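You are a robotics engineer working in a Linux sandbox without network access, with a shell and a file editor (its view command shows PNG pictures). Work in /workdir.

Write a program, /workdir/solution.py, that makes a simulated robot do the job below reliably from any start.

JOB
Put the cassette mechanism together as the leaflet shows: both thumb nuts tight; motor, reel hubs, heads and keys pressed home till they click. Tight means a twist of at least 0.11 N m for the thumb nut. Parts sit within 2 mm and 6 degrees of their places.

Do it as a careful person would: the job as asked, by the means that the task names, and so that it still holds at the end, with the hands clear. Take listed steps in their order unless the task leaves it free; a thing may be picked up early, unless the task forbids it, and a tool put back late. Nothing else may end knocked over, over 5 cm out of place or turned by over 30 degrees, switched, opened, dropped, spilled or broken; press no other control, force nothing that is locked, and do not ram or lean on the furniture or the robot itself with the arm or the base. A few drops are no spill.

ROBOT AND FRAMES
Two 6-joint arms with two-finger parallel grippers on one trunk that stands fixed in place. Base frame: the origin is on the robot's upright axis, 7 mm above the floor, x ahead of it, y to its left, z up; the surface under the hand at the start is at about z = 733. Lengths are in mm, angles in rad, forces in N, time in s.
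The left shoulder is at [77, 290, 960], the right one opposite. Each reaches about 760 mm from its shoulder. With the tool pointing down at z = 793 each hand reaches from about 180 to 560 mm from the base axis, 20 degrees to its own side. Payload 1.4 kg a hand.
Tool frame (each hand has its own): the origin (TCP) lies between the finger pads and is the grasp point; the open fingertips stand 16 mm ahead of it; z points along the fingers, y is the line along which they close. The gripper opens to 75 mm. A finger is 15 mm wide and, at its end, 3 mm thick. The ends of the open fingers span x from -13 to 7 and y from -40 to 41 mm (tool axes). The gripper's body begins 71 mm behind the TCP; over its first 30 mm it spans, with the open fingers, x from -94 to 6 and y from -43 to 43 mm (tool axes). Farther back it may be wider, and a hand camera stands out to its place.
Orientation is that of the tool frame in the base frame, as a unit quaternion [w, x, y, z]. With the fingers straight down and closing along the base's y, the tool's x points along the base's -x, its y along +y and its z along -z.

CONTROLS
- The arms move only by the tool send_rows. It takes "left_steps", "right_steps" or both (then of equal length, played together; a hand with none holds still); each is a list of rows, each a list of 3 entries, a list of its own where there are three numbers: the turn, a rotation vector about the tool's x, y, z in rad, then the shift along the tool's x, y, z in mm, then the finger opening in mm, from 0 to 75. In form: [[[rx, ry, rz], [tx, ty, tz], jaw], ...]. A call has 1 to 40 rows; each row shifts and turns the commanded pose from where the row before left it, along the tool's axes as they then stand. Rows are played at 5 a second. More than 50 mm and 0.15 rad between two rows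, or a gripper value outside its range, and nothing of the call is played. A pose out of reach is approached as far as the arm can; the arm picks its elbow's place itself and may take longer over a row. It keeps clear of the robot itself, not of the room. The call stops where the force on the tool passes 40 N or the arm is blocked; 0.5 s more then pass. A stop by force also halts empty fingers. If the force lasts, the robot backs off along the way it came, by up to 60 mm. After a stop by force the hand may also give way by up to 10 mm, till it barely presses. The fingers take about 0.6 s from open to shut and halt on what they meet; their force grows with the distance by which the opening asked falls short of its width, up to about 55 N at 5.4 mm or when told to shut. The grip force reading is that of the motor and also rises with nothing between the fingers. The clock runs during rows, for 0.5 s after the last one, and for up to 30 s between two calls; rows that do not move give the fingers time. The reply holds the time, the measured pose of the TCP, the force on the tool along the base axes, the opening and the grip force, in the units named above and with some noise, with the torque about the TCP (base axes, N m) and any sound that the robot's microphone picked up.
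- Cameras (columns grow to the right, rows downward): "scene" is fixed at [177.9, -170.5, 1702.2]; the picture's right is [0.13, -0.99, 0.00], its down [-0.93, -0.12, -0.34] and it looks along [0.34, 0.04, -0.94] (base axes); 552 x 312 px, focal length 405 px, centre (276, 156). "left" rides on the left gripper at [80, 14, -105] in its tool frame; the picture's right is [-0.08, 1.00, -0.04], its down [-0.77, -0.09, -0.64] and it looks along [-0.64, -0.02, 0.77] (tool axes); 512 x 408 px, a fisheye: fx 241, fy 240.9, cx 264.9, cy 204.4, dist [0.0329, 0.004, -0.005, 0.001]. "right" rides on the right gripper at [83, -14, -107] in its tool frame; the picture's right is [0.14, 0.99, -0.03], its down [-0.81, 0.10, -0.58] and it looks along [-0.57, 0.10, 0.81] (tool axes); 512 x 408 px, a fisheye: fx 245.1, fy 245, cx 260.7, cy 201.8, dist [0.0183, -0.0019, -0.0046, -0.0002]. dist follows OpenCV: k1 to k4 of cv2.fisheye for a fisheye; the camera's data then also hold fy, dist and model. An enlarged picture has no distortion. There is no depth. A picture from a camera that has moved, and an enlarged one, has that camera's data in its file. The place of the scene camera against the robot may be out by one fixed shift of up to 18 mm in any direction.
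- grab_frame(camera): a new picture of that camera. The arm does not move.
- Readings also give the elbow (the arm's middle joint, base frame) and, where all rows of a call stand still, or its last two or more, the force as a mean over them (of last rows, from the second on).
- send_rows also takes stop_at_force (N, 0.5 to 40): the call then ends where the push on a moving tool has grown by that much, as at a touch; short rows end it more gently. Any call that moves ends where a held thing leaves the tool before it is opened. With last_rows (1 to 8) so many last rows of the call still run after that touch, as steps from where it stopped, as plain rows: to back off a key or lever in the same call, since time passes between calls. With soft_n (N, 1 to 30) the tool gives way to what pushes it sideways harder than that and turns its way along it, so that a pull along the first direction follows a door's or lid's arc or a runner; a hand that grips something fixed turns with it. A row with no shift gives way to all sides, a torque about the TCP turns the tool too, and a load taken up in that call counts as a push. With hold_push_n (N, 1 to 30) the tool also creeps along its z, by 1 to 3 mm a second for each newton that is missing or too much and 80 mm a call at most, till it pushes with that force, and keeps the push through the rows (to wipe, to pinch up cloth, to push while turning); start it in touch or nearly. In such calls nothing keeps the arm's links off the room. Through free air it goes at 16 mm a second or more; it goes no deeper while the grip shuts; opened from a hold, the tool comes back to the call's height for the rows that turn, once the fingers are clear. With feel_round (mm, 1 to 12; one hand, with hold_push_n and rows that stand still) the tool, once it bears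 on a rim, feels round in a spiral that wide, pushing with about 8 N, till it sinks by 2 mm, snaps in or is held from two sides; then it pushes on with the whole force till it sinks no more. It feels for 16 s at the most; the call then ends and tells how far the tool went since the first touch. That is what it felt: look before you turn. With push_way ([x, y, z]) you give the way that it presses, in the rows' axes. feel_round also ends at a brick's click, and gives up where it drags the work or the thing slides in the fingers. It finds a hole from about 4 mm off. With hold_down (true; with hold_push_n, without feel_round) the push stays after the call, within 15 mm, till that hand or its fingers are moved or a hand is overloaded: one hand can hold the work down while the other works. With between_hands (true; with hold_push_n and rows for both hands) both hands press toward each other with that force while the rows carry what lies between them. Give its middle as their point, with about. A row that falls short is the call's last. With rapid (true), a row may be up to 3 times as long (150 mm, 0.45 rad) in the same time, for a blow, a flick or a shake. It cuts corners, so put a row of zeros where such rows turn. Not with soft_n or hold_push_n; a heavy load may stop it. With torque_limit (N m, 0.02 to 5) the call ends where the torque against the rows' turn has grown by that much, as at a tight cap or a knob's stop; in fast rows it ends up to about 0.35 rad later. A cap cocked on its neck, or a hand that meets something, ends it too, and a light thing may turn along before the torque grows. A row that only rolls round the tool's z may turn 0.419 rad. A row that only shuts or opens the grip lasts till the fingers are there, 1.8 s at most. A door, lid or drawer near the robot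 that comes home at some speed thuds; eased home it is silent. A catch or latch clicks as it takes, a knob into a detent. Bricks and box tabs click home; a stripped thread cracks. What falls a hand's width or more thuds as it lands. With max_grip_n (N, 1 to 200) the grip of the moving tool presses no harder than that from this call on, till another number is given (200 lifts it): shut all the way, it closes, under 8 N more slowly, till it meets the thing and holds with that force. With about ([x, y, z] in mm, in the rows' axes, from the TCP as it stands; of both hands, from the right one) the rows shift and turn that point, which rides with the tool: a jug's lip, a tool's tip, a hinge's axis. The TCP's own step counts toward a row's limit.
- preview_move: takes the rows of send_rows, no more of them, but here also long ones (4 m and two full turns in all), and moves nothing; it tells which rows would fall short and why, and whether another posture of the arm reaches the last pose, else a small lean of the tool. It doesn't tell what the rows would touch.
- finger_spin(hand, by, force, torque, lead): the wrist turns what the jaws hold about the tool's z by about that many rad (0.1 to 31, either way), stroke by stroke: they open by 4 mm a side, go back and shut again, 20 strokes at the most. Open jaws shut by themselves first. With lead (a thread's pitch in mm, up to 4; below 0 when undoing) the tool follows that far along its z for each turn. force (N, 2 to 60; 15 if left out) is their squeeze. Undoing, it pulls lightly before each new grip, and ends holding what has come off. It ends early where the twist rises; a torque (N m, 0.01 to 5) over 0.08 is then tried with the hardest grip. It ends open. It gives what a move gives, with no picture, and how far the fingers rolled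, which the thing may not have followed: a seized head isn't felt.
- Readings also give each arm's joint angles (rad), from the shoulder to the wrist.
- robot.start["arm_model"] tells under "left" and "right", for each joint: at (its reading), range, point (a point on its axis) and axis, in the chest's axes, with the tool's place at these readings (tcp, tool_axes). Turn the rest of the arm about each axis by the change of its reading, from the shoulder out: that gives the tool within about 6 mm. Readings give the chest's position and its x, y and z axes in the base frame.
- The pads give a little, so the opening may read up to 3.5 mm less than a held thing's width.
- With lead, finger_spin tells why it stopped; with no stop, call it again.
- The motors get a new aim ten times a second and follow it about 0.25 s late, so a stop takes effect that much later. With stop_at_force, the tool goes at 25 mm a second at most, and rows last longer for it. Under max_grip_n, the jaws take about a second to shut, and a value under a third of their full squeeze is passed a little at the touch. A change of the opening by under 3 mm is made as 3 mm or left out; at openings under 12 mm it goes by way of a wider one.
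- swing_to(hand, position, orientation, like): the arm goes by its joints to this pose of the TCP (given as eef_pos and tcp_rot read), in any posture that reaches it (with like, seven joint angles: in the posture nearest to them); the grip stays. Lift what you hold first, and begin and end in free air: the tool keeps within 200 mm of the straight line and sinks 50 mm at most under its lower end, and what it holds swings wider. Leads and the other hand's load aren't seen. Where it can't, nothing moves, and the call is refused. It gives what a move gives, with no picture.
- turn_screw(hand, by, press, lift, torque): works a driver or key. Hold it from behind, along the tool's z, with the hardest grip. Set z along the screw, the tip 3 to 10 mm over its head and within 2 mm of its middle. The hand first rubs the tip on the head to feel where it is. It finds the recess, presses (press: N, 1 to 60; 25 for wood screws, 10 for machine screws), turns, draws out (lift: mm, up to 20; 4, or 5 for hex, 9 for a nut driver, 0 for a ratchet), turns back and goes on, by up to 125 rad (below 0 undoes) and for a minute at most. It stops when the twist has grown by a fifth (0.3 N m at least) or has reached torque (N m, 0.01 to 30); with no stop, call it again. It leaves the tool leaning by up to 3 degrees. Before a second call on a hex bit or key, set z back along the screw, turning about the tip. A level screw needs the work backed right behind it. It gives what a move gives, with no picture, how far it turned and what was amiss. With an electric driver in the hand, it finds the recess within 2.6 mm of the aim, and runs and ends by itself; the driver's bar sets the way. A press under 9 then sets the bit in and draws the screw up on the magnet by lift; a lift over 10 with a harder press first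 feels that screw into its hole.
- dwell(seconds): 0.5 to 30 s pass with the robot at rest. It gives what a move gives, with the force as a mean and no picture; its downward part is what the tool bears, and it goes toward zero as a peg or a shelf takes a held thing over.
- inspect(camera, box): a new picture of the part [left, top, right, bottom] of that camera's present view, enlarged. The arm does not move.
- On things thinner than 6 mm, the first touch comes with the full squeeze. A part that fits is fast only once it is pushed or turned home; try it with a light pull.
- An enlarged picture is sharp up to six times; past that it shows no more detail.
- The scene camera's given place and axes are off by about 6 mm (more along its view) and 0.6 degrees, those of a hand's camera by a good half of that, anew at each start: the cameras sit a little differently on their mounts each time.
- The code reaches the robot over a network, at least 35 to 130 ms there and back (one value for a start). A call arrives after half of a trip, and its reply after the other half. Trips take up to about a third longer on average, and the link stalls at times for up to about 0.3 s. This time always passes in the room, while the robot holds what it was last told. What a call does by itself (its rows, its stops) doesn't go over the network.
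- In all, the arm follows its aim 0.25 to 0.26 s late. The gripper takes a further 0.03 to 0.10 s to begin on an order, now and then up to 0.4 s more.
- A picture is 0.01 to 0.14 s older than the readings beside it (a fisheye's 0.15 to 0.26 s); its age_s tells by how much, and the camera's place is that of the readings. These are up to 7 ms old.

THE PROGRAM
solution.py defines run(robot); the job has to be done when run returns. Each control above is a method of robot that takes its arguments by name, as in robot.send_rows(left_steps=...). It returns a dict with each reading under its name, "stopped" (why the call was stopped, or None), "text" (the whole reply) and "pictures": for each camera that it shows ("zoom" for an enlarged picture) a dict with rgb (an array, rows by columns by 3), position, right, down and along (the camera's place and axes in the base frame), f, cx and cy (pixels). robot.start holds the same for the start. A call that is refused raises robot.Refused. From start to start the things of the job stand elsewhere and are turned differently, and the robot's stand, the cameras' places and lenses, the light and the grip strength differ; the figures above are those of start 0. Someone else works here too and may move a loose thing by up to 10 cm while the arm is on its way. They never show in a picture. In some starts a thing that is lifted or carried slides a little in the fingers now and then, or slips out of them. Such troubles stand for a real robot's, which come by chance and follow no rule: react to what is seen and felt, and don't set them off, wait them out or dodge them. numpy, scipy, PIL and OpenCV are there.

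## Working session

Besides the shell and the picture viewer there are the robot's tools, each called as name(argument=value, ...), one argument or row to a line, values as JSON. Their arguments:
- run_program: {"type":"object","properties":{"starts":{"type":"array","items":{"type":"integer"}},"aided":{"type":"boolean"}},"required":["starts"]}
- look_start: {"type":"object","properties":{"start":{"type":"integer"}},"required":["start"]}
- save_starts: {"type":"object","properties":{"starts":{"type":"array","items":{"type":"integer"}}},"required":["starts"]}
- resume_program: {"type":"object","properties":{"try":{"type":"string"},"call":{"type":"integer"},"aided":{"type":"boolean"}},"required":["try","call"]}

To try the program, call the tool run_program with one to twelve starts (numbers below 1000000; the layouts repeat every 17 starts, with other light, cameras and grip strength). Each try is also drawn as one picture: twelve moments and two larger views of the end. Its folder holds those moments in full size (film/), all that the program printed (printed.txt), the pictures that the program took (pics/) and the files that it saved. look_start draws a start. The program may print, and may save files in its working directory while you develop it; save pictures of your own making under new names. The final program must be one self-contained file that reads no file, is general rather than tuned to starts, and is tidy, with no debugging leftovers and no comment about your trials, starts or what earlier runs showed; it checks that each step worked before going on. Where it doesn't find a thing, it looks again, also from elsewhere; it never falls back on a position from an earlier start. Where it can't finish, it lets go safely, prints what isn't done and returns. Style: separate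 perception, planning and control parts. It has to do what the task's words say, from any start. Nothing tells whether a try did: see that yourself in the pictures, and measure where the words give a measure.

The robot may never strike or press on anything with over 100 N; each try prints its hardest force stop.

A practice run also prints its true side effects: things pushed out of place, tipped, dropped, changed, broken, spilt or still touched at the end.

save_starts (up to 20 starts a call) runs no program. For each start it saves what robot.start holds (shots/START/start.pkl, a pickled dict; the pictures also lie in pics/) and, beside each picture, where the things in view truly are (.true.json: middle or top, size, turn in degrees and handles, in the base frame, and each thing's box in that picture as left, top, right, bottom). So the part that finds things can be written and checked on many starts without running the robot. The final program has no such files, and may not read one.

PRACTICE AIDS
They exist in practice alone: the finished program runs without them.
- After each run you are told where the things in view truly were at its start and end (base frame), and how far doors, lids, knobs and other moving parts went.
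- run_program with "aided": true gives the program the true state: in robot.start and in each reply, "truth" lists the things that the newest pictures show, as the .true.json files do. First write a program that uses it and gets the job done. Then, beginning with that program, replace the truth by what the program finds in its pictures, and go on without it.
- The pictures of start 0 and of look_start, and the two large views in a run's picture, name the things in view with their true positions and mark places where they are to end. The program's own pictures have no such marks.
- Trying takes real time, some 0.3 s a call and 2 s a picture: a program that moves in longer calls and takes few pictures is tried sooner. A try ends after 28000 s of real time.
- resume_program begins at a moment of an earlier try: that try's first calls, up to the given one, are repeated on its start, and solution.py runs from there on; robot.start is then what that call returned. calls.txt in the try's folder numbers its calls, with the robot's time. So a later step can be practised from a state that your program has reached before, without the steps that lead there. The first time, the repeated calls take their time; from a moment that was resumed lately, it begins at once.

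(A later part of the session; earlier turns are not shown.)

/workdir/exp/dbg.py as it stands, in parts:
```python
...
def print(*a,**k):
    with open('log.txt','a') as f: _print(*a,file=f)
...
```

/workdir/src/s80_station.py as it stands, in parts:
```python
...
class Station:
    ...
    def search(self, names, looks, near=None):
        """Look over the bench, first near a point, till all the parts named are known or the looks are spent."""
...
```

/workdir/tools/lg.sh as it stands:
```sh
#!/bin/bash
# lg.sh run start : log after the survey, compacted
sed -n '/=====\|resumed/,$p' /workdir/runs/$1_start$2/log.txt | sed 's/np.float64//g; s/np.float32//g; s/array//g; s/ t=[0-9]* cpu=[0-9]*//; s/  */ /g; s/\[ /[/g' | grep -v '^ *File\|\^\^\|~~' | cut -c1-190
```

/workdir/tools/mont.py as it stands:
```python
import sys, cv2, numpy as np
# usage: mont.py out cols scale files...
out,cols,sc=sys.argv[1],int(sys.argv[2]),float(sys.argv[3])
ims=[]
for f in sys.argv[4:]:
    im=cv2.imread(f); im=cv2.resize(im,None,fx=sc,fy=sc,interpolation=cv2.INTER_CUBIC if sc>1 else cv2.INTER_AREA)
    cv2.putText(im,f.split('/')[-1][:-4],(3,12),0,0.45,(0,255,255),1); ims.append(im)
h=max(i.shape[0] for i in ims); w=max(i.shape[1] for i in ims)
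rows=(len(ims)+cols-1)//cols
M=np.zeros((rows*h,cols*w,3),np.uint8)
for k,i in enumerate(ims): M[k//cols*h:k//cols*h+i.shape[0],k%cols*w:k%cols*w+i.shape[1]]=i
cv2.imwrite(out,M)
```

```bash
cd /workdir && tools/lg.sh 048 173 | sed -n '/===== 11/,/===== 12/p' | grep -v "desc\|held\|push\|sink\|fingers" | tail -190 | cut -c1-120
```

```text
#990 wiggle 5 [-0.3 -1. -0.7] F [0.3 1.2 2.1]
#992 seat 0.38 ch [0.8 -0.1 -0.7] OFF [-0.27 -0.29 5.2 ] [-0.1 0.2 -0.3]
#993 wiggle 10 [0.2 -1.1 -0.6] F [2.5 1.9 3.7]
#1000 seat 0.71 ch [1.1 0.4 0. ] OFF [0.24 -0.37 5.48] [-0.2 -0.5 -0.3]
erase head: the erase head didn't find its seat; trying again
#1010 spot [343. -423. 744.] erase head 0.77 up [1. -0.01 0.02] (([1.01, -2.16, 0.1 ]), 90)
#1010 PLAN erase head [343.31 -420.68 744.06] ('right', (11.2), (21.2), 'cost', (4.6), 'tilt', -37, None)
#1014 lying 0.9 [2.2 0.5 -1.9] [-0. 2. -0.]
#1017 lying 0.83 [-0.4 0.2 0.6] [-0. -1. -0.]
#1018 nearness 0 grip 57.6
#1024 seat 0.7 ch [1.4 -1.4 -1.5] OFF [-3.72 2.43 15.41] [0.7 0.2 -4.6]
#1031 seat 0.72 ch [0.3 -0.3 0.2] OFF [-0.01 0.2 7.24] [0.3 -0. 4.1]
#1033 wiggle 5 [0.1 -1.2 -0.6] F [0.7 1.2 1.9]
#1035 seat 0.47 ch [1.4 0.8 -0.6] OFF [0.04 -0.38 5.14] [0.1 0.1 4.5]
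#1036 wiggle 10 [0.2 -0.1 -0.7] F [0.1 -0.2 3. ]
#1043 seat 0.5 ch [0.7 0.7 -0.1] OFF [-0.58 -0.34 4.68] [0.2 0. 4.5]
#1047 seat 0.73 ch [0. 0.1 0. ] OFF [0.02 -0.33 6.4 ] [-0.6 -0.2 -0.3]
#1049 wiggle 5 [-0.3 -1. -0.7] F [0.1 0.4 2.2]
#1051 seat 0.71 ch [0.7 0. -1. ] OFF [0.52 -0.57 5.09] [-1.3 -0.4 0.2]
#1052 wiggle 10 [0.3 -0.8 -0.6] F [1.5 1.7 1.7]
#1059 seat 0.71 ch [1.3 0.8 -0.5] OFF [-0.63 -0.38 4.8 ] [-0.8 -0.6 -0. ]
#1062 seat 0.69 ch [0.4 0.7 -0.4] OFF [-0.55 -0.42 6.02] [0.2 0. 0.4]
#1064 wiggle 5 [0.1 -1.9 -1.1] F [-0.4 1.5 0.5]
#1066 seat 0.45 ch [1. 0.1 -0.7] OFF [-0.18 -0.67 4.73] [-1.2 -0.6 0.4]
#1067 wiggle 10 [-0.2 -0.4 -0.5] F [-0.2 0.6 6.6]
#1074 seat 0.46 ch [0.9 0.1 -0.1] OFF [-0.76 -0.33 5.43] [0.3 -1. -1.6]
#1078 seat 0.7 ch [-0.1 -0.2 0.1] OFF [-0.24 0. 6.96] [-0.7 0. -0.4]
#1080 wiggle 5 [0.2 -1.2 -0.2] F [1.4 0.3 0.1]
#1082 seat 0.49 ch [0.5 0.1 -0.4] OFF [0.59 -0.41 5.46] [-0.4 0.2 -0.1]
#1083 wiggle 10 [0.4 -1.3 -0.7] F [0.9 1.1 2.8]
#1090 seat 0.71 ch [0.1 -0.1 0. ] OFF [2.54 -0.35 5.45] [-0.8 -0.2 -0.5]
#1095 seat 0.71 ch [-0.4 0.5 -0.1] OFF [0.4 -0.23 6.9 ] [0.1 -0. -0.5]
#1097 wiggle 5 [-0.6 -2.2 -1.4] F [1.1 1.3 0.1]
#1099 seat 0.46 ch [1.6 0.2 -0.5] OFF [-0.25 -0.38 4.89] [0.9 -0. -0.3]
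#1100 wiggle 10 [-0.1 -0.9 -0.4] F [1.7 3.4 1.5]
#1107 seat 0.48 ch [1.5 0.4 0.1] OFF [-0.19 -0.38 4.83] [0.7 -0.2 -0.2]
#1111 seat 0.73 ch [0.6 -0.3 0.1] OFF [-0.7 0.62 6.79] [1. -0.4 0.9]
#1113 wiggle 5 [-0.9 -2.5 -0.5] F [-0.7 -0.7 1. ]
#1115 seat 0.7 ch [0.5 -0.4 -0.5] OFF [3.79 1.08 5.37] [0.9 -0.9 0.6]
#1118 seat 0.71 ch [-0.2 -0.2 0. ] OFF [-0.27 0.8 7. ] [-0.1 0.8 0. ]
#1120 wiggle 5 [-0.5 -1.7 -0.3] F [0.9 -0.2 0.6]
#1122 seat 0.49 ch [0.9 0. -0.5] OFF [0.42 2.09 5.49] [0.3 0.5 -0. ]
#1123 wiggle 10 [-0.2 -0.5 -0.2] F [0.6 1.3 -0.8]
#1130 seat 0.61 ch [1.2 0.6 0.1] OFF [1.88 1.45 5.4 ] [0.1 -0.6 -0.9]
#1133 seat 0.7 ch [0.5 0.2 -0. ] OFF [-0.79 -0.5 7.19] [0.1 -0.8 0.1]
#1135 wiggle 5 [-0.4 -2.6 -1. ] F [-1.1 3.2 -3.4]
#1137 seat 0.48 ch [1. 0.8 -0.3] OFF [-0.2 -0.34 5.29] [0.2 -0.8 -0. ]
#1138 wiggle 10 [0.1 -0.3 -0.8] F [0.4 0.7 2. ]
#1145 seat 0.73 ch [0.9 1.1 -0.2] OFF [0.26 -0.37 5.58] [-0.6 -0.6 -0.1]
#1148 seat 0.71 ch [-0.5 -0.2 -0. ] OFF [0.48 0.83 8.07] [0.3 0.5 -0.5]
#1150 wiggle 5 [0. -1.8 -0.6] F [-0.7 0.6 0.4]
#1152 seat 0.7 ch [1.2 0.4 -0.6] OFF [-0.03 -0.37 5.14] [0.4 0.7 -0.6]
#1153 wiggle 10 [0.3 -0.5 -0.6] F [-1.1 0.7 2.3]
#1160 seat 0.7 ch [0.1 -0.3 -0.2] OFF [-0.17 -0.55 4.85] [-0. -0.4 -1.1]
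erase head: the erase head didn't find its seat; trying again
#1172 spot [343. -424. 744.] erase head 0.78 up [1. -0.01 -0.01] (([1.42, -0.16, 0.21]), 90)
#1172 PLAN erase head [343.68 -418.66 744.23] ('right', (11.2), (21.2), 'cost', (4.7), 'tilt', -38, None)
#1176 lying 0.88 [0.5 -0.1 -2.8] [0. 1. -0.]
#1178 lying 0.83 [-0.5 0.2 0. ] [-0. -2. 0.]
#1179 nearness 0 grip 57.7
#1185 seat 0.7 ch [0.8 -0.5 -1.4] OFF [-2.02 2.4 13.39] [1. 0.5 0.3]
#1189 seat 0.71 ch [0.3 -0.1 -0.2] OFF [-1.08 0.58 7.41] [0.3 -3.2 -0.1]
#1192 seat 0.71 ch [0.1 0.2 -0.1] OFF [-0.03 -0.55 7.09] [-0.4 0. -1. ]
#1194 wiggle 5 [0.3 -1.8 -0.5] F [1.4 2.6 -2.7]
#1196 seat 0.71 ch [1.1 0.4 -0.4] OFF [0.03 -0.4 5.39] [-0.2 0. -1.1]
#1197 wiggle 10 [-0.6 -0.4 -0.8] F [-0.6 0.7 2.7]
#1204 seat 0.7 ch [1.2 0.8 -0.3] OFF [-0.08 -0.38 5.31] [-0.5 -0.5 -1.1]
#1207 seat 0.72 ch [0. -0. 0.] OFF [0.4 -0.35 6.21] [-0.3 -0.2 -0.2]
#1209 wiggle 5 [0.2 -1.6 -0.2] F [1.4 0.4 1.8]
#1211 seat 0.5 ch [1.2 0.6 -0.6] OFF [0.76 -0.44 5.5 ] [0.1 -0. 0.3]
#1212 wiggle 10 [0.1 -0.9 -0.7] F [-1.4 1.3 4.5]
#1219 seat 0.71 ch [0.4 0.4 -0.1] OFF [0.74 -0.32 5.45] [-0.7 0.1 0.2]
#1223 seat 0.57 ch [-0.2 -0.2 -0.2] OFF [0.15 -0.08 6.23] [0.1 0.5 -0. ]
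#1225 wiggle 5 [-0.1 -2.3 -0.6] F [1.1 1.3 0.7]
#1227 seat 0.71 ch [1.2 0.8 -0.3] OFF [0.28 -0.42 5.38] [0.4 -0.2 -0.4]
#1228 wiggle 10 [-0. -0.7 -0.5] F [1.8 2.6 0.1]
#1235 seat 0.41 ch [1.4 1. 0.5] OFF [0.81 -0.36 6.71] [-0.1 -0.8 -0.3]
#1240 seat 0.49 ch [0.2 0.5 0.2] OFF [-0.38 -0.4 6.67] [-0.1 -0.4 -0.4]
#1242 wiggle 5 [-0. -1.3 -0.5] F [-0.3 1.5 -0.6]
#1244 seat 0.47 ch [1.3 0.2 -0.4] OFF [0.17 -0.42 5.35] [0.2 -0.5 -0.5]
#1245 wiggle 10 [-0.2 -0.3 -0.5] F [0.5 1. 2.3]
#1252 seat 0.69 ch [1.1 0.5 -0.2] OFF [0.06 -0.4 5.22] [0.4 -1.2 -1. ]
#1255 seat 0.71 ch [-0.3 -0.4 0. ] OFF [0.15 -0.23 6.51] [-0.2 -0.1 -0.7]
#1257 wiggle 5 [-0.5 -2.2 -1.1] F [0.6 0.2 0.2]
#1259 seat 0.7 ch [1.2 0.4 -0.6] OFF [-0.13 -0.37 5.09] [0.1 -0.3 -1.2]
#1260 wiggle 10 [-0.3 -0.8 -0.6] F [1.6 2. 4.5]
#1267 seat 0.45 ch [1.3 1.1 0. ] OFF [-0.22 -0.33 5.03] [0.5 -0.6 -1.6]
#1270 seat 0.71 ch [0.1 0. -0.1] OFF [-0.1 0.08 7.18] [0.4 -0.9 0.8]
#1272 wiggle 5 [-0.2 -1.9 -0.5] F [-1.3 1.4 1.9]
#1274 seat 0.47 ch [1.4 0.6 -0.6] OFF [2.88 0.57 5.61] [0.8 1.8 0.7]
#1279 seat 0.7 ch [0.3 0.3 0.2] OFF [-0.52 -1.24 6.03] [-0.9 -1.3 -0.2]
#1284 seat 0.72 ch [0.1 0.4 -0.1] OFF [0.3 -1.13 6.57] [0. 0. -1.9]
#1287 seat 0.72 ch [-0.2 -0.4 -0.1] OFF [0.09 0.18 6.64] [0.3 0. 2.1]
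#1289 wiggle 5 [-0.6 -2.4 -0.4] F [-1.3 0.6 3.5]
#1291 seat 0.45 ch [1.1 0.2 -0.5] OFF [1.69 0.97 5.41] [0.6 -0.1 2.2]
#1292 wiggle 10 [-0.8 -1. -0.5] F [1.3 -0.2 3.1]
#1299 seat 0.62 ch [0.1 0.1 -0.2] OFF [5.54 1.57 5.44] [0.2 -0.9 1.5]
#1302 seat 0.7 ch [-0.1 -0.4 0.1] OFF [-0.87 0.64 6.77] [-0.5 -0.1 0. ]
#1304 wiggle 5 [-0.6 -1.3 -0.8] F [1.3 1.8 -1.9]
#1306 seat 0.69 ch [1. 0.1 -0.5] OFF [-0.49 -0.36 4.91] [-0.2 -0.1 -0.5]
#1307 wiggle 10 [-0.2 -0.7 -0.9] F [1.3 1.1 2.6]
#1314 seat 0.71 ch [0.4 -0.4 -0.2] OFF [-0.12 -0.53 4.78] [-1. -0.5 -0. ]
#1317 seat 0.71 ch [-0.2 -0. -0.5] OFF [-0.55 -0.65 6.65] [0.2 0.1 1. ]
#1319 wiggle 5 [-0.4 -2.7 -1.1] F [2.3 1.6 -0.4]
#1321 seat 0.47 ch [1.6 0.4 -0.2] OFF [-0.13 -0.25 5.1 ] [1.2 -0.1 0.2]
#1322 wiggle 10 [-0. -0.7 -0.5] F [2.6 4.5 -0.4]
#1329 seat 0.46 ch [1.3 0.6 -0.1] OFF [-0.1 -0.5 5.42] [1.7 -0.9 -0.7]
erase head: the erase head didn't find its seat; trying again
#1339 spot [343. -424. 744.] erase head 0.78 up [1. -0. 0.02] (([0.57, -1.85, 0.09]), 90)
#1339 PLAN erase head [342.8 -421.34 744.05] ('right', (11.2), (21.2), 'cost', (4.6), 'tilt', -37, None)
#1343 lying 0.89 [1.9 0.4 -1.9] [-0. 2. -0.]
#1346 lying 0.84 [-0.3 0.4 0.5] [-0. -1. 0.]
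#1347 nearness 0 grip 57.6
#1353 seat 0.36 ch [1.3 -0.5 -1.5] OFF [-2.68 2.22 14.36] [0.7 0.2 -0.9]
#1356 seat 0.69 ch [0.2 0.2 0. ] OFF [-1.23 -0.24 7.25] [0. -2.8 0. ]
#1360 seat 0.72 ch [-0.2 0.3 -0. ] OFF [-0.17 -0.16 6.7 ] [-0.2 -1.3 1. ]
#1362 wiggle 5 [-0.7 -2.2 -1.1] F [0.8 2. -0.6]
#1364 seat 0.71 ch [1.5 0.2 -0.7] OFF [0.37 -0.21 5.45] [-0.1 -0.2 0.8]
#1365 wiggle 10 [1. -3.9 -0.3] F [1.5 0.5 3.4]
#1372 seat 0.56 ch [0.5 -0.1 -0.3] OFF [6.67 0.14 5.44] [-1.3 -0.9 0.3]
#1376 seat 0.72 ch [0.1 -0.1 -0.2] OFF [-0.71 -0.29 6.66] [0.1 0. 0.5]
#1378 wiggle 5 [-0.4 -1.8 -0.8] F [0.1 0.2 1.6]
#1380 seat 0.69 ch [0.6 -0.2 -0.6] OFF [0.05 -0.32 5.19] [0.1 -0. 0.5]
#1381 wiggle 10 [0.2 -1.2 -0.4] F [0.5 1.7 1.7]
#1388 seat 0.47 ch [0.8 0.5 0.3] OFF [0.03 -0.27 5.34] [0.3 -1.2 0.1]
#1391 seat 0.71 ch [0.3 0.1 0.1] OFF [-0.22 0.56 7.07] [0.2 -1.1 0.1]
#1393 wiggle 5 [-0.3 -1.2 -0.6] F [0.3 1.2 0.8]
#1395 seat 0.48 ch [1.2 0.2 -0.8] OFF [-2.21 -0.25 5.14] [-0.5 -0.5 -0.3]
#1396 wiggle 10 [0. -0.3 -0.5] F [0.9 0.8 2.8]
#1403 seat 0.69 ch [-0.6 -0.7 -0.2] OFF [-1.73 -0.25 5.07] [-0.5 -0.5 -0.3]
#1406 seat 0.7 ch [0.1 -0. -0.1] OFF [0.25 0.69 6.12] [0.5 -1. -0.2]
#1408 wiggle 5 [-0.2 -2.3 -0.1] F [-0.2 0.3 0.9]
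#1410 seat 0.72 ch [1.1 0.4 -0.3] OFF [1.94 0.24 5.3 ] [0.1 -1.6 -0.4]
#1411 wiggle 10 [-0.4 -2.3 -0.6] F [1. 0.7 4.1]
#1418 seat 0.56 ch [0.5 0.7 0. ] OFF [5.64 -1.01 5.24] [-1. -2.3 -0.5]
#1421 seat 0.67 ch [-0.6 -0.6 -0.7] OFF [1.06 0.45 7.5 ] [0.6 0.8 -0. ]
#1424 seat 0.7 ch [-0. 0. 0.6] OFF [-0.2 -0.19 6.61] [-0.5 0.5 0.1]
#1426 wiggle 5 [0.2 -1.4 -0.5] F [0.3 -0.1 -0.5]
#1428 seat 0.48 ch [1.2 0.5 -0.4] OFF [-2.25 -0.24 5.23] [-0.5 0.9 -0.2]
#1429 wiggle 10 [0.2 -1.1 -0.6] F [0.4 1.1 2.7]
#1436 seat 0.48 ch [1.1 1. 0. ] OFF [-2.14 -0.21 5.26] [-0.7 -0.1 -0.4]
#1439 seat 0.7 ch [0.3 0.3 0. ] OFF [-0.54 -0.35 6.54] [-0.3 0.3 -1.3]
#1441 wiggle 5 [-0.5 -2.1 -0.6] F [0.7 0.4 1. ]
#1443 seat 0.48 ch [1. 0.6 -0.6] OFF [2.46 -0.26 5.5 ] [-0. 0.1 -1.6]
#1444 wiggle 10 [0.5 -1.7 -0.3] F [2. -0.6 5.4]
#1451 seat 0.49 ch [1.3 1.2 -0.3] OFF [5.87 -1.33 5.41] [-0.7 -0.9 -3.1]
#1454 seat 0.72 ch [-0.1 0.1 0.3] OFF [-0.11 -1.07 7.08] [-0. -0. 2.2]
#1457 seat 0.71 ch [-0.4 -0.3 0. ] OFF [-0.18 -0.03 7.51] [0.3 0.2 -0. ]
#1459 wiggle 5 [-0.4 -1.6 -1.2] F [-0.4 0. 0.7]
#1461 seat 0.48 ch [1.6 0.3 -0.9] OFF [-0.42 -0.31 4.97] [-0.6 0.3 -0.1]
#1462 wiggle 10 [0.5 -0.9 -0.5] F [0.1 2.7 0.7]
#1469 seat 0.44 ch [1.8 1.5 -0.3] OFF [-0.94 0.05 4.46] [-1.1 -0.4 -2.8]
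#1476 seat 0.71 ch [0.6 -0.4 0.1] OFF [-0.05 0.38 7.17] [0.2 0. 2.6]
#1478 wiggle 5 [0.1 -1.7 -0.7] F [0.8 0.8 -2.7]
#1480 seat 0.47 ch [1.3 0.9 -0.6] OFF [0.33 -0.3 5.4 ] [0.6 1.5 2.1]
#1481 wiggle 10 [-0.1 -0.6 -0.6] F [-0.1 3.4 1.2]
#1488 seat 0.71 ch [0.4 0.3 -0.4] OFF [-0.08 -0.39 5.1 ] [1. -0.1 3.5]
#1491 seat 0.7 ch [-0.5 -0.4 -0.2] OFF [0.1 -0.11 8.51] [0. 0. 0.1]
#1493 wiggle 5 [-0.2 -1.4 -0.1] F [0.7 1.1 0.1]
#1495 seat 0.48 ch [1.6 0.9 -0.5] OFF [0.36 -0.27 5.43] [0.1 0. 0.1]
#1496 wiggle 10 [-0.1 -0.4 -0.7] F [-0.5 1.4 2.4]
#1503 seat 0.45 ch [1.5 1. -0.5] OFF [2.93 -1.78 5.73] [-1. -1.4 0.1]
erase head: the erase head didn't find its seat; trying again
#1513 spot [343. -425. 744.] erase head 0.77 up [1. -0.01 0.01] (([0.42, -1.23, 0.08]), 90)
#1513 PLAN erase head [343.63 -422.71 744.04] ('right', (11.2), (21.2), 'cost', (4.6), 'tilt', -37, None)
#1517 lying 0.9 [1.9 0.6 -1.8] [0. 2. -0.]
#1519 lying 0.85 [-0.4 0.2 -0.1] [-0. -1. -0.]
#1520 nearness 0 grip 57.4
#1526 seat 0.44 ch [1.3 -0.9 -1.4] OFF [-1.73 3.03 13.33] [1.2 0.5 0.1]
#1529 seat 0.7 ch [0.1 0.1 -0.1] OFF [-0.78 0.33 7.3 ] [0.2 -3.4 -0. ]
#1535 seat 0.68 ch [0.1 0.2 0.2] OFF [-0.61 -0.31 6.81] [-0.5 0.3 -0.4]
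#1537 wiggle 5 [-0.4 -1.5 -1.1] F [-0.3 0.9 1.5]
#1539 seat 0.47 ch [1. 0.2 -1. ] OFF [-0.15 -0.29 5.06] [-0.7 0.7 -0.5]
#1540 wiggle 10 [0.1 -0.6 -0.6] F [1.7 2.3 3.3]
#1547 seat 0.49 ch [1.1 1.1 -0.2] OFF [-0.68 -0.26 4.66] [-0.6 -0. -0.9]
#1551 seat 0.72 ch [0. 0.7 -0.3] OFF [0.4 -0.28 6.78] [0.1 0. -0.6]
#1553 wiggle 5 [-0.9 -2.7 -0.6] F [-0.2 -0.4 2.5]
#1555 seat 0.7 ch [0.6 -0.1 -0.7] OFF [2.16 -0.6 5.46] [-0.2 -0.1 -1. ]
#1556 wiggle 10 [0.5 -2.7 0.1] F [3.3 1.5 2.3]
#1563 seat 0.68 ch [-0.1 -0.5 -0.5] OFF [6.89 -1.14 5.31] [0. -2.7 -2.5]
#1570 seat 0.71 ch [-0. -0.2 -0.2] OFF [0.4 -0.32 6.64] [0.1 1.4 1.6]
#1572 wiggle 5 [-0.4 -1.5 -0.8] F [-0.2 0.9 1.4]
#1574 seat 0.51 ch [1.2 0.2 -0.1] OFF [-0.24 -0.32 4.48] [0.4 1.6 1.6]
#1575 wiggle 10 [-0.2 -0.8 -1. ] F [1. 0.8 1.5]
 #1579 REPLY None ['heard: snap']
#1584 lying 0.58 [-0.5 1. 2.1] [-3. 2. -3.]
#1585 seat 0.72 ch [0.6 -0.1 0.3] OFF [-2.71 -0.73 -0.03] [0.5 -1.6 4.3]
#1585 CHECK proud 0.59 fast True truth [[352.0, -110.0, 758.0]]
erase head: fitted
#1585 ===== 12 play head
```

```bash
cd /workdir && grep -n "head" src/s30_things.py | head -30; sed -n '/^def seats/,/^$/p' src/s30_things.py; cat tools/gentle.py tools/taps.py
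```

```text
122:def head_solids(width, gap, colour):
147:    HOLDS = {"motor": "click", "hub": "click", "head": "click", "key": "click", "nut": "thread"}
179:    def head(name, width, *looks):
181:        return Kind(name, scale, head_solids(width, *looks), grips, 1, stands=[EX, -EX, -EY], rests=[EZ, EY])
198:        head("erase head", 10.15, 9.4, "maroon"), head("play head", 15, 3.1, "steel"),
220:    rows += [(name, at, 8.1, 14.1, 1.2) for name, at in zip(("erase head", "play head"), HEAD_SLOTS)]
def seats(key_order, scale):
    """The places of all parts, in the leaflet's order."""
    rows = [("reel gear", at, 0, 27.3, 1.9) for at in SPINDLES]
    rows += [("idler gear", IDLER_PIN, 0, 13.6, 1.9), ("cam gear", CAM_PIN, 0, 13.6, 1.9),
             ("motor", MOTOR_RING, 0, 7, 1.2), ("flywheel", FLYWHEEL_PIN, 0, 13.6, 1.9),
             ("deck plate", (0, 0), 14.75, 25.9, 1.5)]
    rows += [("thumb nut", at, 16.75, 25.9, 1.9) for at in POSTS]
    rows += [("reel hub", at, 17, 27.3, 1.5) for at in SPINDLES]
    rows += [(name, at, 8.1, 14.1, 1.2) for name, at in zip(("erase head", "play head"), HEAD_SLOTS)]
    rows += [("pinch roller", ROLLER_PIN, 8.1, 20.3, 1.9)]
    rows += [(name, at, 3.75, 11.45, 1.4) for name, at in zip(key_order, KEY_STEMS)][::-1]
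    return [Seat(name, np.r_[at, foot] * scale, (entry - foot) * scale, slack)
            for name, at, foot, entry, slack in rows]

import glob,re,sys
n=0
for f in sorted(glob.glob('/workdir/runs/0[3-9]*/log.txt')):
    if f.split('/')[3][:3]<sys.argv[1]: continue
    L=open(f).read().split('\n'); step=''; tilt=''
    for i,l in enumerate(L):
        if '=====' in l: step=l.split('===== ')[-1]
        if 'PLAN' in l: tilt=(re.findall(r"'tilt', (-?\d+)",l)or[''])[0]
        if 'wiggle 10' in l:
            n+=1
            if 'snap' in L[i-1]: continue
            before=[m for m in L[i-5:i] if 'OFF' in m][-1:]
            out=[]
            for m in L[i+1:i+30]:
                if 'snap' in m: out.append('SNAP'); break
                if 'OFF' in m: out.append(re.sub(r'\s+',' ',m.split('OFF')[1]))
                if 'desc' in m: out.append('UP'+re.sub(r'\s+',' ',m.split('desc')[1][:18])); break
                if 'fingers' in m: out.append('LETGO'); break
                if 'trying' in m: out.append(m[:70]); break
            if out!=['SNAP']: print(f.split('/')[3],step,tilt,re.sub(r'\s+',' ',before[0].split('OFF')[1]) if before else '','->',*out)
print(n)
import sys,glob,re,numpy as np
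def vec(s): return np.array(s.split(),float)
pat=sys.argv[2] if len(sys.argv)>2 else ''
rows=[]
for f in sorted(glob.glob(f'/workdir/runs/{sys.argv[1]}_*/log.txt')):
    txt=open(f).read()
    for blk in re.split(r'(?m)^#\d+ t=\d+ cpu=\d+ ===== ',txt)[1:]:
        name=blk.split('\n')[0]
        if not re.search(pat,name): continue
        for c in blk.split(' PLAN ')[1:]:
            n=re.search(r'nearness (\S+)',c)
            if not n or ' seat ' not in c: continue
            c=c.split('CHECK')[0]; out=[]; L=c.split('\n'); nd=0
            for i,l in enumerate(L):
                if ' desc ' in l: nd+=1
                if ' fingers ' in l and '0 ->' not in l.replace('.0 ->',''): break
                if ' sink ' in l:
                    d=vec(re.search(r'sink \[(.*?)\]',l)[1]); s=f'{np.hypot(*d[:2]):.1f}/{-d[2]:.1f}'
                    for m in L[i+1:]:
                        if ' desc ' in m or ' fingers ' in m: break
                        if 'snap' in m: s+=' SNAP'
                        if ' seat ' in m and 'OFF' in m: o=vec(re.search(r'OFF \[(.*?)\]',m)[1]); s+=f'({o[0]:.1f} {o[1]:.1f} {o[2]:.1f})'
                    out.append(s)
            rows.append((int(name.split()[0]),f'{name[:12]:12} {f.split("start")[1][:-8]} n={n[1]:4} d{nd} '+' | '.join(out)))
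for r in sorted(rows): print(r[1][:260])
```

```bash
cd /workdir && cat > tools/snaps.py <<'E'
import glob,re,sys,collections
D=collections.defaultdict(list)
for f in sorted(glob.glob('/workdir/runs/0[3-9]*/log.txt')):
    if f.split('/')[3][:3]<sys.argv[1]: continue
    L=open(f).read().split('\n'); step=''
    for i,l in enumerate(L):
        if '=====' in l: step=' '.join(l.split('===== ')[-1].split()[1:])
        if 'snap' in l:
            m=re.search(r'push (\S+)',L[i-1]); 
            D[step.split()[-1] if 'key' in step else step].append(float(m[1]) if m else (10 if 'wiggle' in L[i-1] or 'seat' in L[i-1] or 'wiggle 10' in L[i+1] else 5))
for k,v in D.items(): print(k,sorted(collections.Counter(v).items()))
E
python3 tools/snaps.py 039; python3 tools/gentle.py 042 | grep -v "048_start173 11" | cut -c1-200
```

```text
motor [(5, 2), (14.0, 13), (18.0, 7)]
reel hub [(5, 3), (10, 28), (14.0, 10), (18.0, 1)]
erase head [(10, 2), (14.0, 6), (18.0, 11), (22.0, 1), (26.0, 1)]
play head [(10, 3), (14.0, 6), (18.0, 9), (22.0, 2)]
key [(5, 17), (10, 51), (14.0, 2), (18.0, 2)]
042_start153 11 erase head -37  [-1.24 0.21 5.25] [ 0.4 -0.6 -1.5] ->  [-1.09 -0.07 4.89] [-0.8 0.4 -2.2] UP [0. 0.7 0.8] Fz 
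042_start154 11 erase head -37  [ 1.19 -0.14 5.29] [0.1 0.2 1.7] ->  [ 0.53 -0.16 4.7 ] [0.1 0.1 1.9] UP [-0.2 1.2 0.3] 
042_start154 15 wind key -30  [-0.07 0.24 7.42] [-0.3 -0.3 -0.4] ->  [-0.16 0.31 6.93] [ 0.2 -0.5 -0.1] UP [-3.5 -1.7 3. ] 
042_start154 15 wind key -30  [ 0.15 -0.22 6.72] [ 0.2 0.3 -0.5] ->  [ 0. -0.07 4.43] [ 1. -0.2 -0.5]  [-0.3 0.27 2.88] [ 1.4 -1. -0.1] LETGO
042_start154 16 play key 8  [-1.7 -0.01 7.52] [ 0.2 -0.1 0. ] ->  [1.01 0.07 8.5 ] [-0.1 1. 0.6] UP [ 0.9 1.1 -0.4] 
042_start156 11 erase head -38  [0.84 0.03 4.92] [0.6 0.4 0.1] ->  [ 0.43 -0.01 4.78] [0.7 0.4 0.1] UP [0.4 0.1 0.8] Fz 
042_start156 11 erase head -38  [ 1.41 -0.03 5.4 ] [ 0.6 -0.2 0.3] ->  [ 0.96 -0.03 5.26] [ 0.4 -0.4 0.3] UP [-0.4 0.3 0.4] 
042_start156 11 erase head -38  [-1.12 0.19 5.46] [0.1 0.1 0. ] ->  [-1.02 0.12 7.04] [0.8 0.3 0.1] UP [0.2 1.8 0.6] Fz 
042_start156 11 erase head -38  [1.26 0.03 5.41] [-0.2 -0.3 -0.1] ->  [0.87 0.04 5.17] [-0.1 -1. -0.6] UP [-1. 0.2 -1. ] 
042_start156 12 play head -38  [ 1.17 -0.18 4.92] [ 0.2 -0.6 -0.4] ->  [ 1.81 -0.18 5.35] [ 0.3 -2.1 -0.4] UP [ 0.6 -0.4 -0.2] 
042_start156 12 play head -38  [ 1.13 -0.06 4.58] [ 0.3 -1.5 -0.4] ->  [ 1.05 -0.11 2.57] [ 1.2 -3.9 -0.8] SNAP
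042_start157 14 stop key 22  [-1.39 0.85 7.61] [-0.5 -0.1 -0.1] -> UP [ 3. -0.4 1.5] 
042_start159 11 erase head -38  [ 0.19 -0.07 5.56] [-0. -2.8 -0. ] ->  [ 0.33 -0.1 5.69] [ 0.5 -2.6 -0.1] UP [ 0.4 -0.5 -0.9] 
042_start159 11 erase head -38  [0.3 0.12 5.17] [-0.3 0.8 -0.3] ->  [-0.32 -0.09 2.32] [-0.5 1.1 -1.2]  [-0.75 0.48 2.14] [-0.6 0.4 -0.5] LETGO
045_start156 11 erase head -38  [ 0.54 -0.35 4.97] [-0.4 0.1 1. ] ->  [-0.06 -0.35 4.81] [-0.5 -1.5 1.1] UP [-0.4 -0.3 -0.8] 
045_start156 11 erase head -38  [ 0.31 -0.24 4.69] [ 0.7 -2.9 -1. ] ->  [-0.32 -0.25 4.57] [ 0.7 -3.2 -1.4] UP [-0.5 -0.6 -0.8] 
045_start156 11 erase head -38  [-1.06 0.02 4.66] [ 1.2 0.4 -0.5] ->  [-0.03 -0.38 5.43] [-0.3 0.1 -0.6] UP [ 0.5 0.3 -0.5] 
045_start156 11 erase head -38  [ 1.03 -0.39 5.35] [0.3 0.6 1.1] ->  [ 1.3 -0.47 5.64] [0.1 0.6 1.3] UP [1. 0.5 0.9] Fz 
045_start156 11 erase head -38  [-0.71 -0.24 4.76] [ 0.6 -1.1 -0.2] ->  [-0.24 -0.26 5.41] [-0.1 -1.9 -1.4] UP [-0.7 -0.1 0.4] 
045_start156 11 erase head -38  [0.21 0.38 5.69] [ 1.6 2. -2.8] ->  [2.21 0.29 5.62] [ 0.2 1.7 -3.7] UP [1.6 0.9 1. ] Fz 
045_start156 11 erase head -38  [ 0.41 -0.16 4.92] [-1.1 -0.1 1.9] ->  [ 0.25 -0.15 4.87] [-1. -0.4 1.9] UP [ 0.8 -0.3 0.6] 
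045_start156 11 erase head -38  [ 1.38 -0.47 4.84] [-0.9 0. 1.4] ->  [-0.58 -0.04 4.75] [ 0.2 -0.4 -0.6] UP [-2.5 -0.7 -0.8] 
045_start156 11 erase head -38  [ 0.55 -0.21 5.09] [-0.5 -0.5 -0.1] ->  [ 0.27 -0.15 4.95] [-1.1 -0.9 -1.1] erase head: the erase head didn't find its seat; trying again
045_start156 11 erase head -38  [ 0.88 -0.27 5.19] [ 0.5 -2.7 0.1] ->  [0. 0.07 5.02] [ 2.3 -1.6 -1.3] UP [-0.2 0.5 0. ] 
045_start156 11 erase head -38  [0.69 0.05 4.95] [-1.7 -1.8 -1. ] ->  [0.99 0. 5.04] [-1.9 -1.4 0.1] UP [-0.4 0.3 -0.1] 
045_start156 11 erase head -38  [-0.65 -0.26 4.83] [-0.1 -0.3 0.4] ->  [ 0.3 -0.32 2.61] [ 0.4 -0.7 0.4] SNAP
045_start156 12 play head -37  [ 1.29 -0.19 5.18] [-0.4 0.1 -0.3] ->  [ 1.16 -0.09 5.02] [ 0.2 0.5 -1.2] UP [-0.4 1. 0.1] 
045_start156 12 play head -37  [ 0.22 -0.25 4.9 ] [ 0.2 -0.8 1.1] ->  [ 0.48 -0.26 2.54] [ 0.1 -2.1 1.6] SNAP
045_start162 12 play head -38  [-0.16 0.08 5.69] [ 0.1 -1.2 -0.2] ->  [-0.26 0.06 5.67] [ 0.1 -0.8 -0.2] UP [ 0.4 -0.1 -0. ] 
045_start162 12 play head -38  [0.71 0.03 4.93] [-0.1 -0.3 -0.1] ->  [ 2.04 -0.2 1.35] [-0.4 -0.4 1.6]  [1.48 0.04 1.48] [-0.5 0.8 0.3] LETGO
045_start164 12 play head -39  [ 0.87 -0.72 5.14] [-0.4 0.6 -0.6] ->  [ 0.09 -0.53 5.07] [-0.5 0.4 -0.2] UP [-0.1 -0.3 -1.4] 
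045_start164 12 play head -39  [ 0.76 -0.09 5.1 ] [-0.1 -0.2 0.5] ->  [0.27 0.04 5.05] [-0.2 0.1 1.2] UP [ 0.6 -0.2 -0.4] 
045_start164 16 wind key -7  [1.83 0.22 7.32] [-0.5 -0.3 -0.1] ->  [1.56 0.57 8.45] [-0.8 0.4 -0. ] UP [-0.3 -1.7 -1.3] 
048_start173 12 play head 53  [-0.14 -0.25 5.51] [1. 2.3 0.2] ->  [0.14 0.14 2.5 ] [1.2 0.9 0.1]  [0.22 0.23 2.56] [ 0.9 -1.1 -0. ] LETGO
048_start173 14 stop key -1  [-0.39 -0.46 8.28] [-0.3 -0.1 -0.1] ->  [0.86 1.19 8.38] [ 0.5 -0.2 0. ] UP [-0. -0.2 0.1] 
048_start173 16 wind key -1  [ 1.47 -1.36 8.41] [-0.4 -1.4 0.1] ->  [ 1.74 -2.32 8.06] [-0.5 -1.1 -0.4] UP [-0.9 0.3 -0.7] 
048_start175 15 play key 0  [ 1.48 -1.44 8. ] [ 0.2 1. -0.1] ->  [ 1.89 -1.14 8.21] [-0.1 1.2 -0.6] UP [ 1.2 -0.5 0.2] 
048_start175 15 play key 0  [-1.14 -0.46 8.08] [-0.1 -0.2 -0.3] ->  [-0.91 2.3 9.87] [-0.5 0.7 -0.8] UP [-1. -0. -0.1] 
048_start177 11 erase head -38  [ 2.2 -0.37 5.55] [-0.3 -0.2 3.6] ->  [3.13 0.88 5.59] [-0.1 -0.4 3.1] UP [0.2 0.8 0.3] Fz 
048_start180 11 erase head -38  [ 1.88 -0.45 4.8 ] [-1.4 -3.4 -0.1] ->  [ 1.46 -0.34 2.45] [-0.7 -5. -0. ] SNAP
048_start189 12 play head -38  [0.12 0.34 5.03] [ 0.9 -1.9 -5.8] ->  [ 1.24 -0.06 5.07] [-0.3 -0.3 -5.5] UP [ 0. -0.6 -1.1] 
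048_start189 12 play head -38  [-0.51 0.64 5.88] [-0. 0.5 -0.9] ->  [-0.2 0.43 5.73] [-0.1 0.8 -0.3] UP [-0.3 1. 0.7] 
048_start189 12 play head -38  [-1.13 0.84 5.8 ] [0.2 0.4 0.5] ->  [-0.7 1.16 5.77] [0.4 1. 0.6] UP [-0.2 0.3 0.1] 
048_start189 12 play head -38  [1.45 0.16 5.21] [ 0.3 0.4 -2.7] ->  [ 1.01 -0.23 1.67] [ 0.4 0.2 -0.9]  [ 3.55 -0.06 1.57] [ 1. -0.6 -1.8] UP [ 0.8 -5.3 -4.6] 
122
```

```bash
cd /workdir && ls runs/048_start173/ov | awk -F_ '$1>=1185 && $1<=1270' | tr '\n' ' '; python3 tools/mont.py /tmp/m.png 3 1 runs/048_start173/ov/{1195,1196,1203,1204,1243,1244}_*.jpg
```

```text
1185_seat.jpg 1188_held.jpg 1189_seat.jpg 1191_held.jpg 1192_seat.jpg 1195_held.jpg 1196_seat.jpg 1203_held.jpg 1204_seat.jpg 1206_held.jpg 1207_seat.jpg 1210_held.jpg 1211_seat.jpg 1218_held.jpg 1219_seat.jpg 1222_held.jpg 1223_seat.jpg 1226_held.jpg 1227_seat.jpg 1234_held.jpg 1235_seat.jpg 1239_held.jpg 1240_seat.jpg 1243_held.jpg 1244_seat.jpg 1251_held.jpg 1252_seat.jpg 1254_held.jpg 1255_seat.jpg 1258_held.jpg 1259_seat.jpg 1266_held.jpg 1267_seat.jpg 1269_held.jpg 1270_seat.jpg 
```

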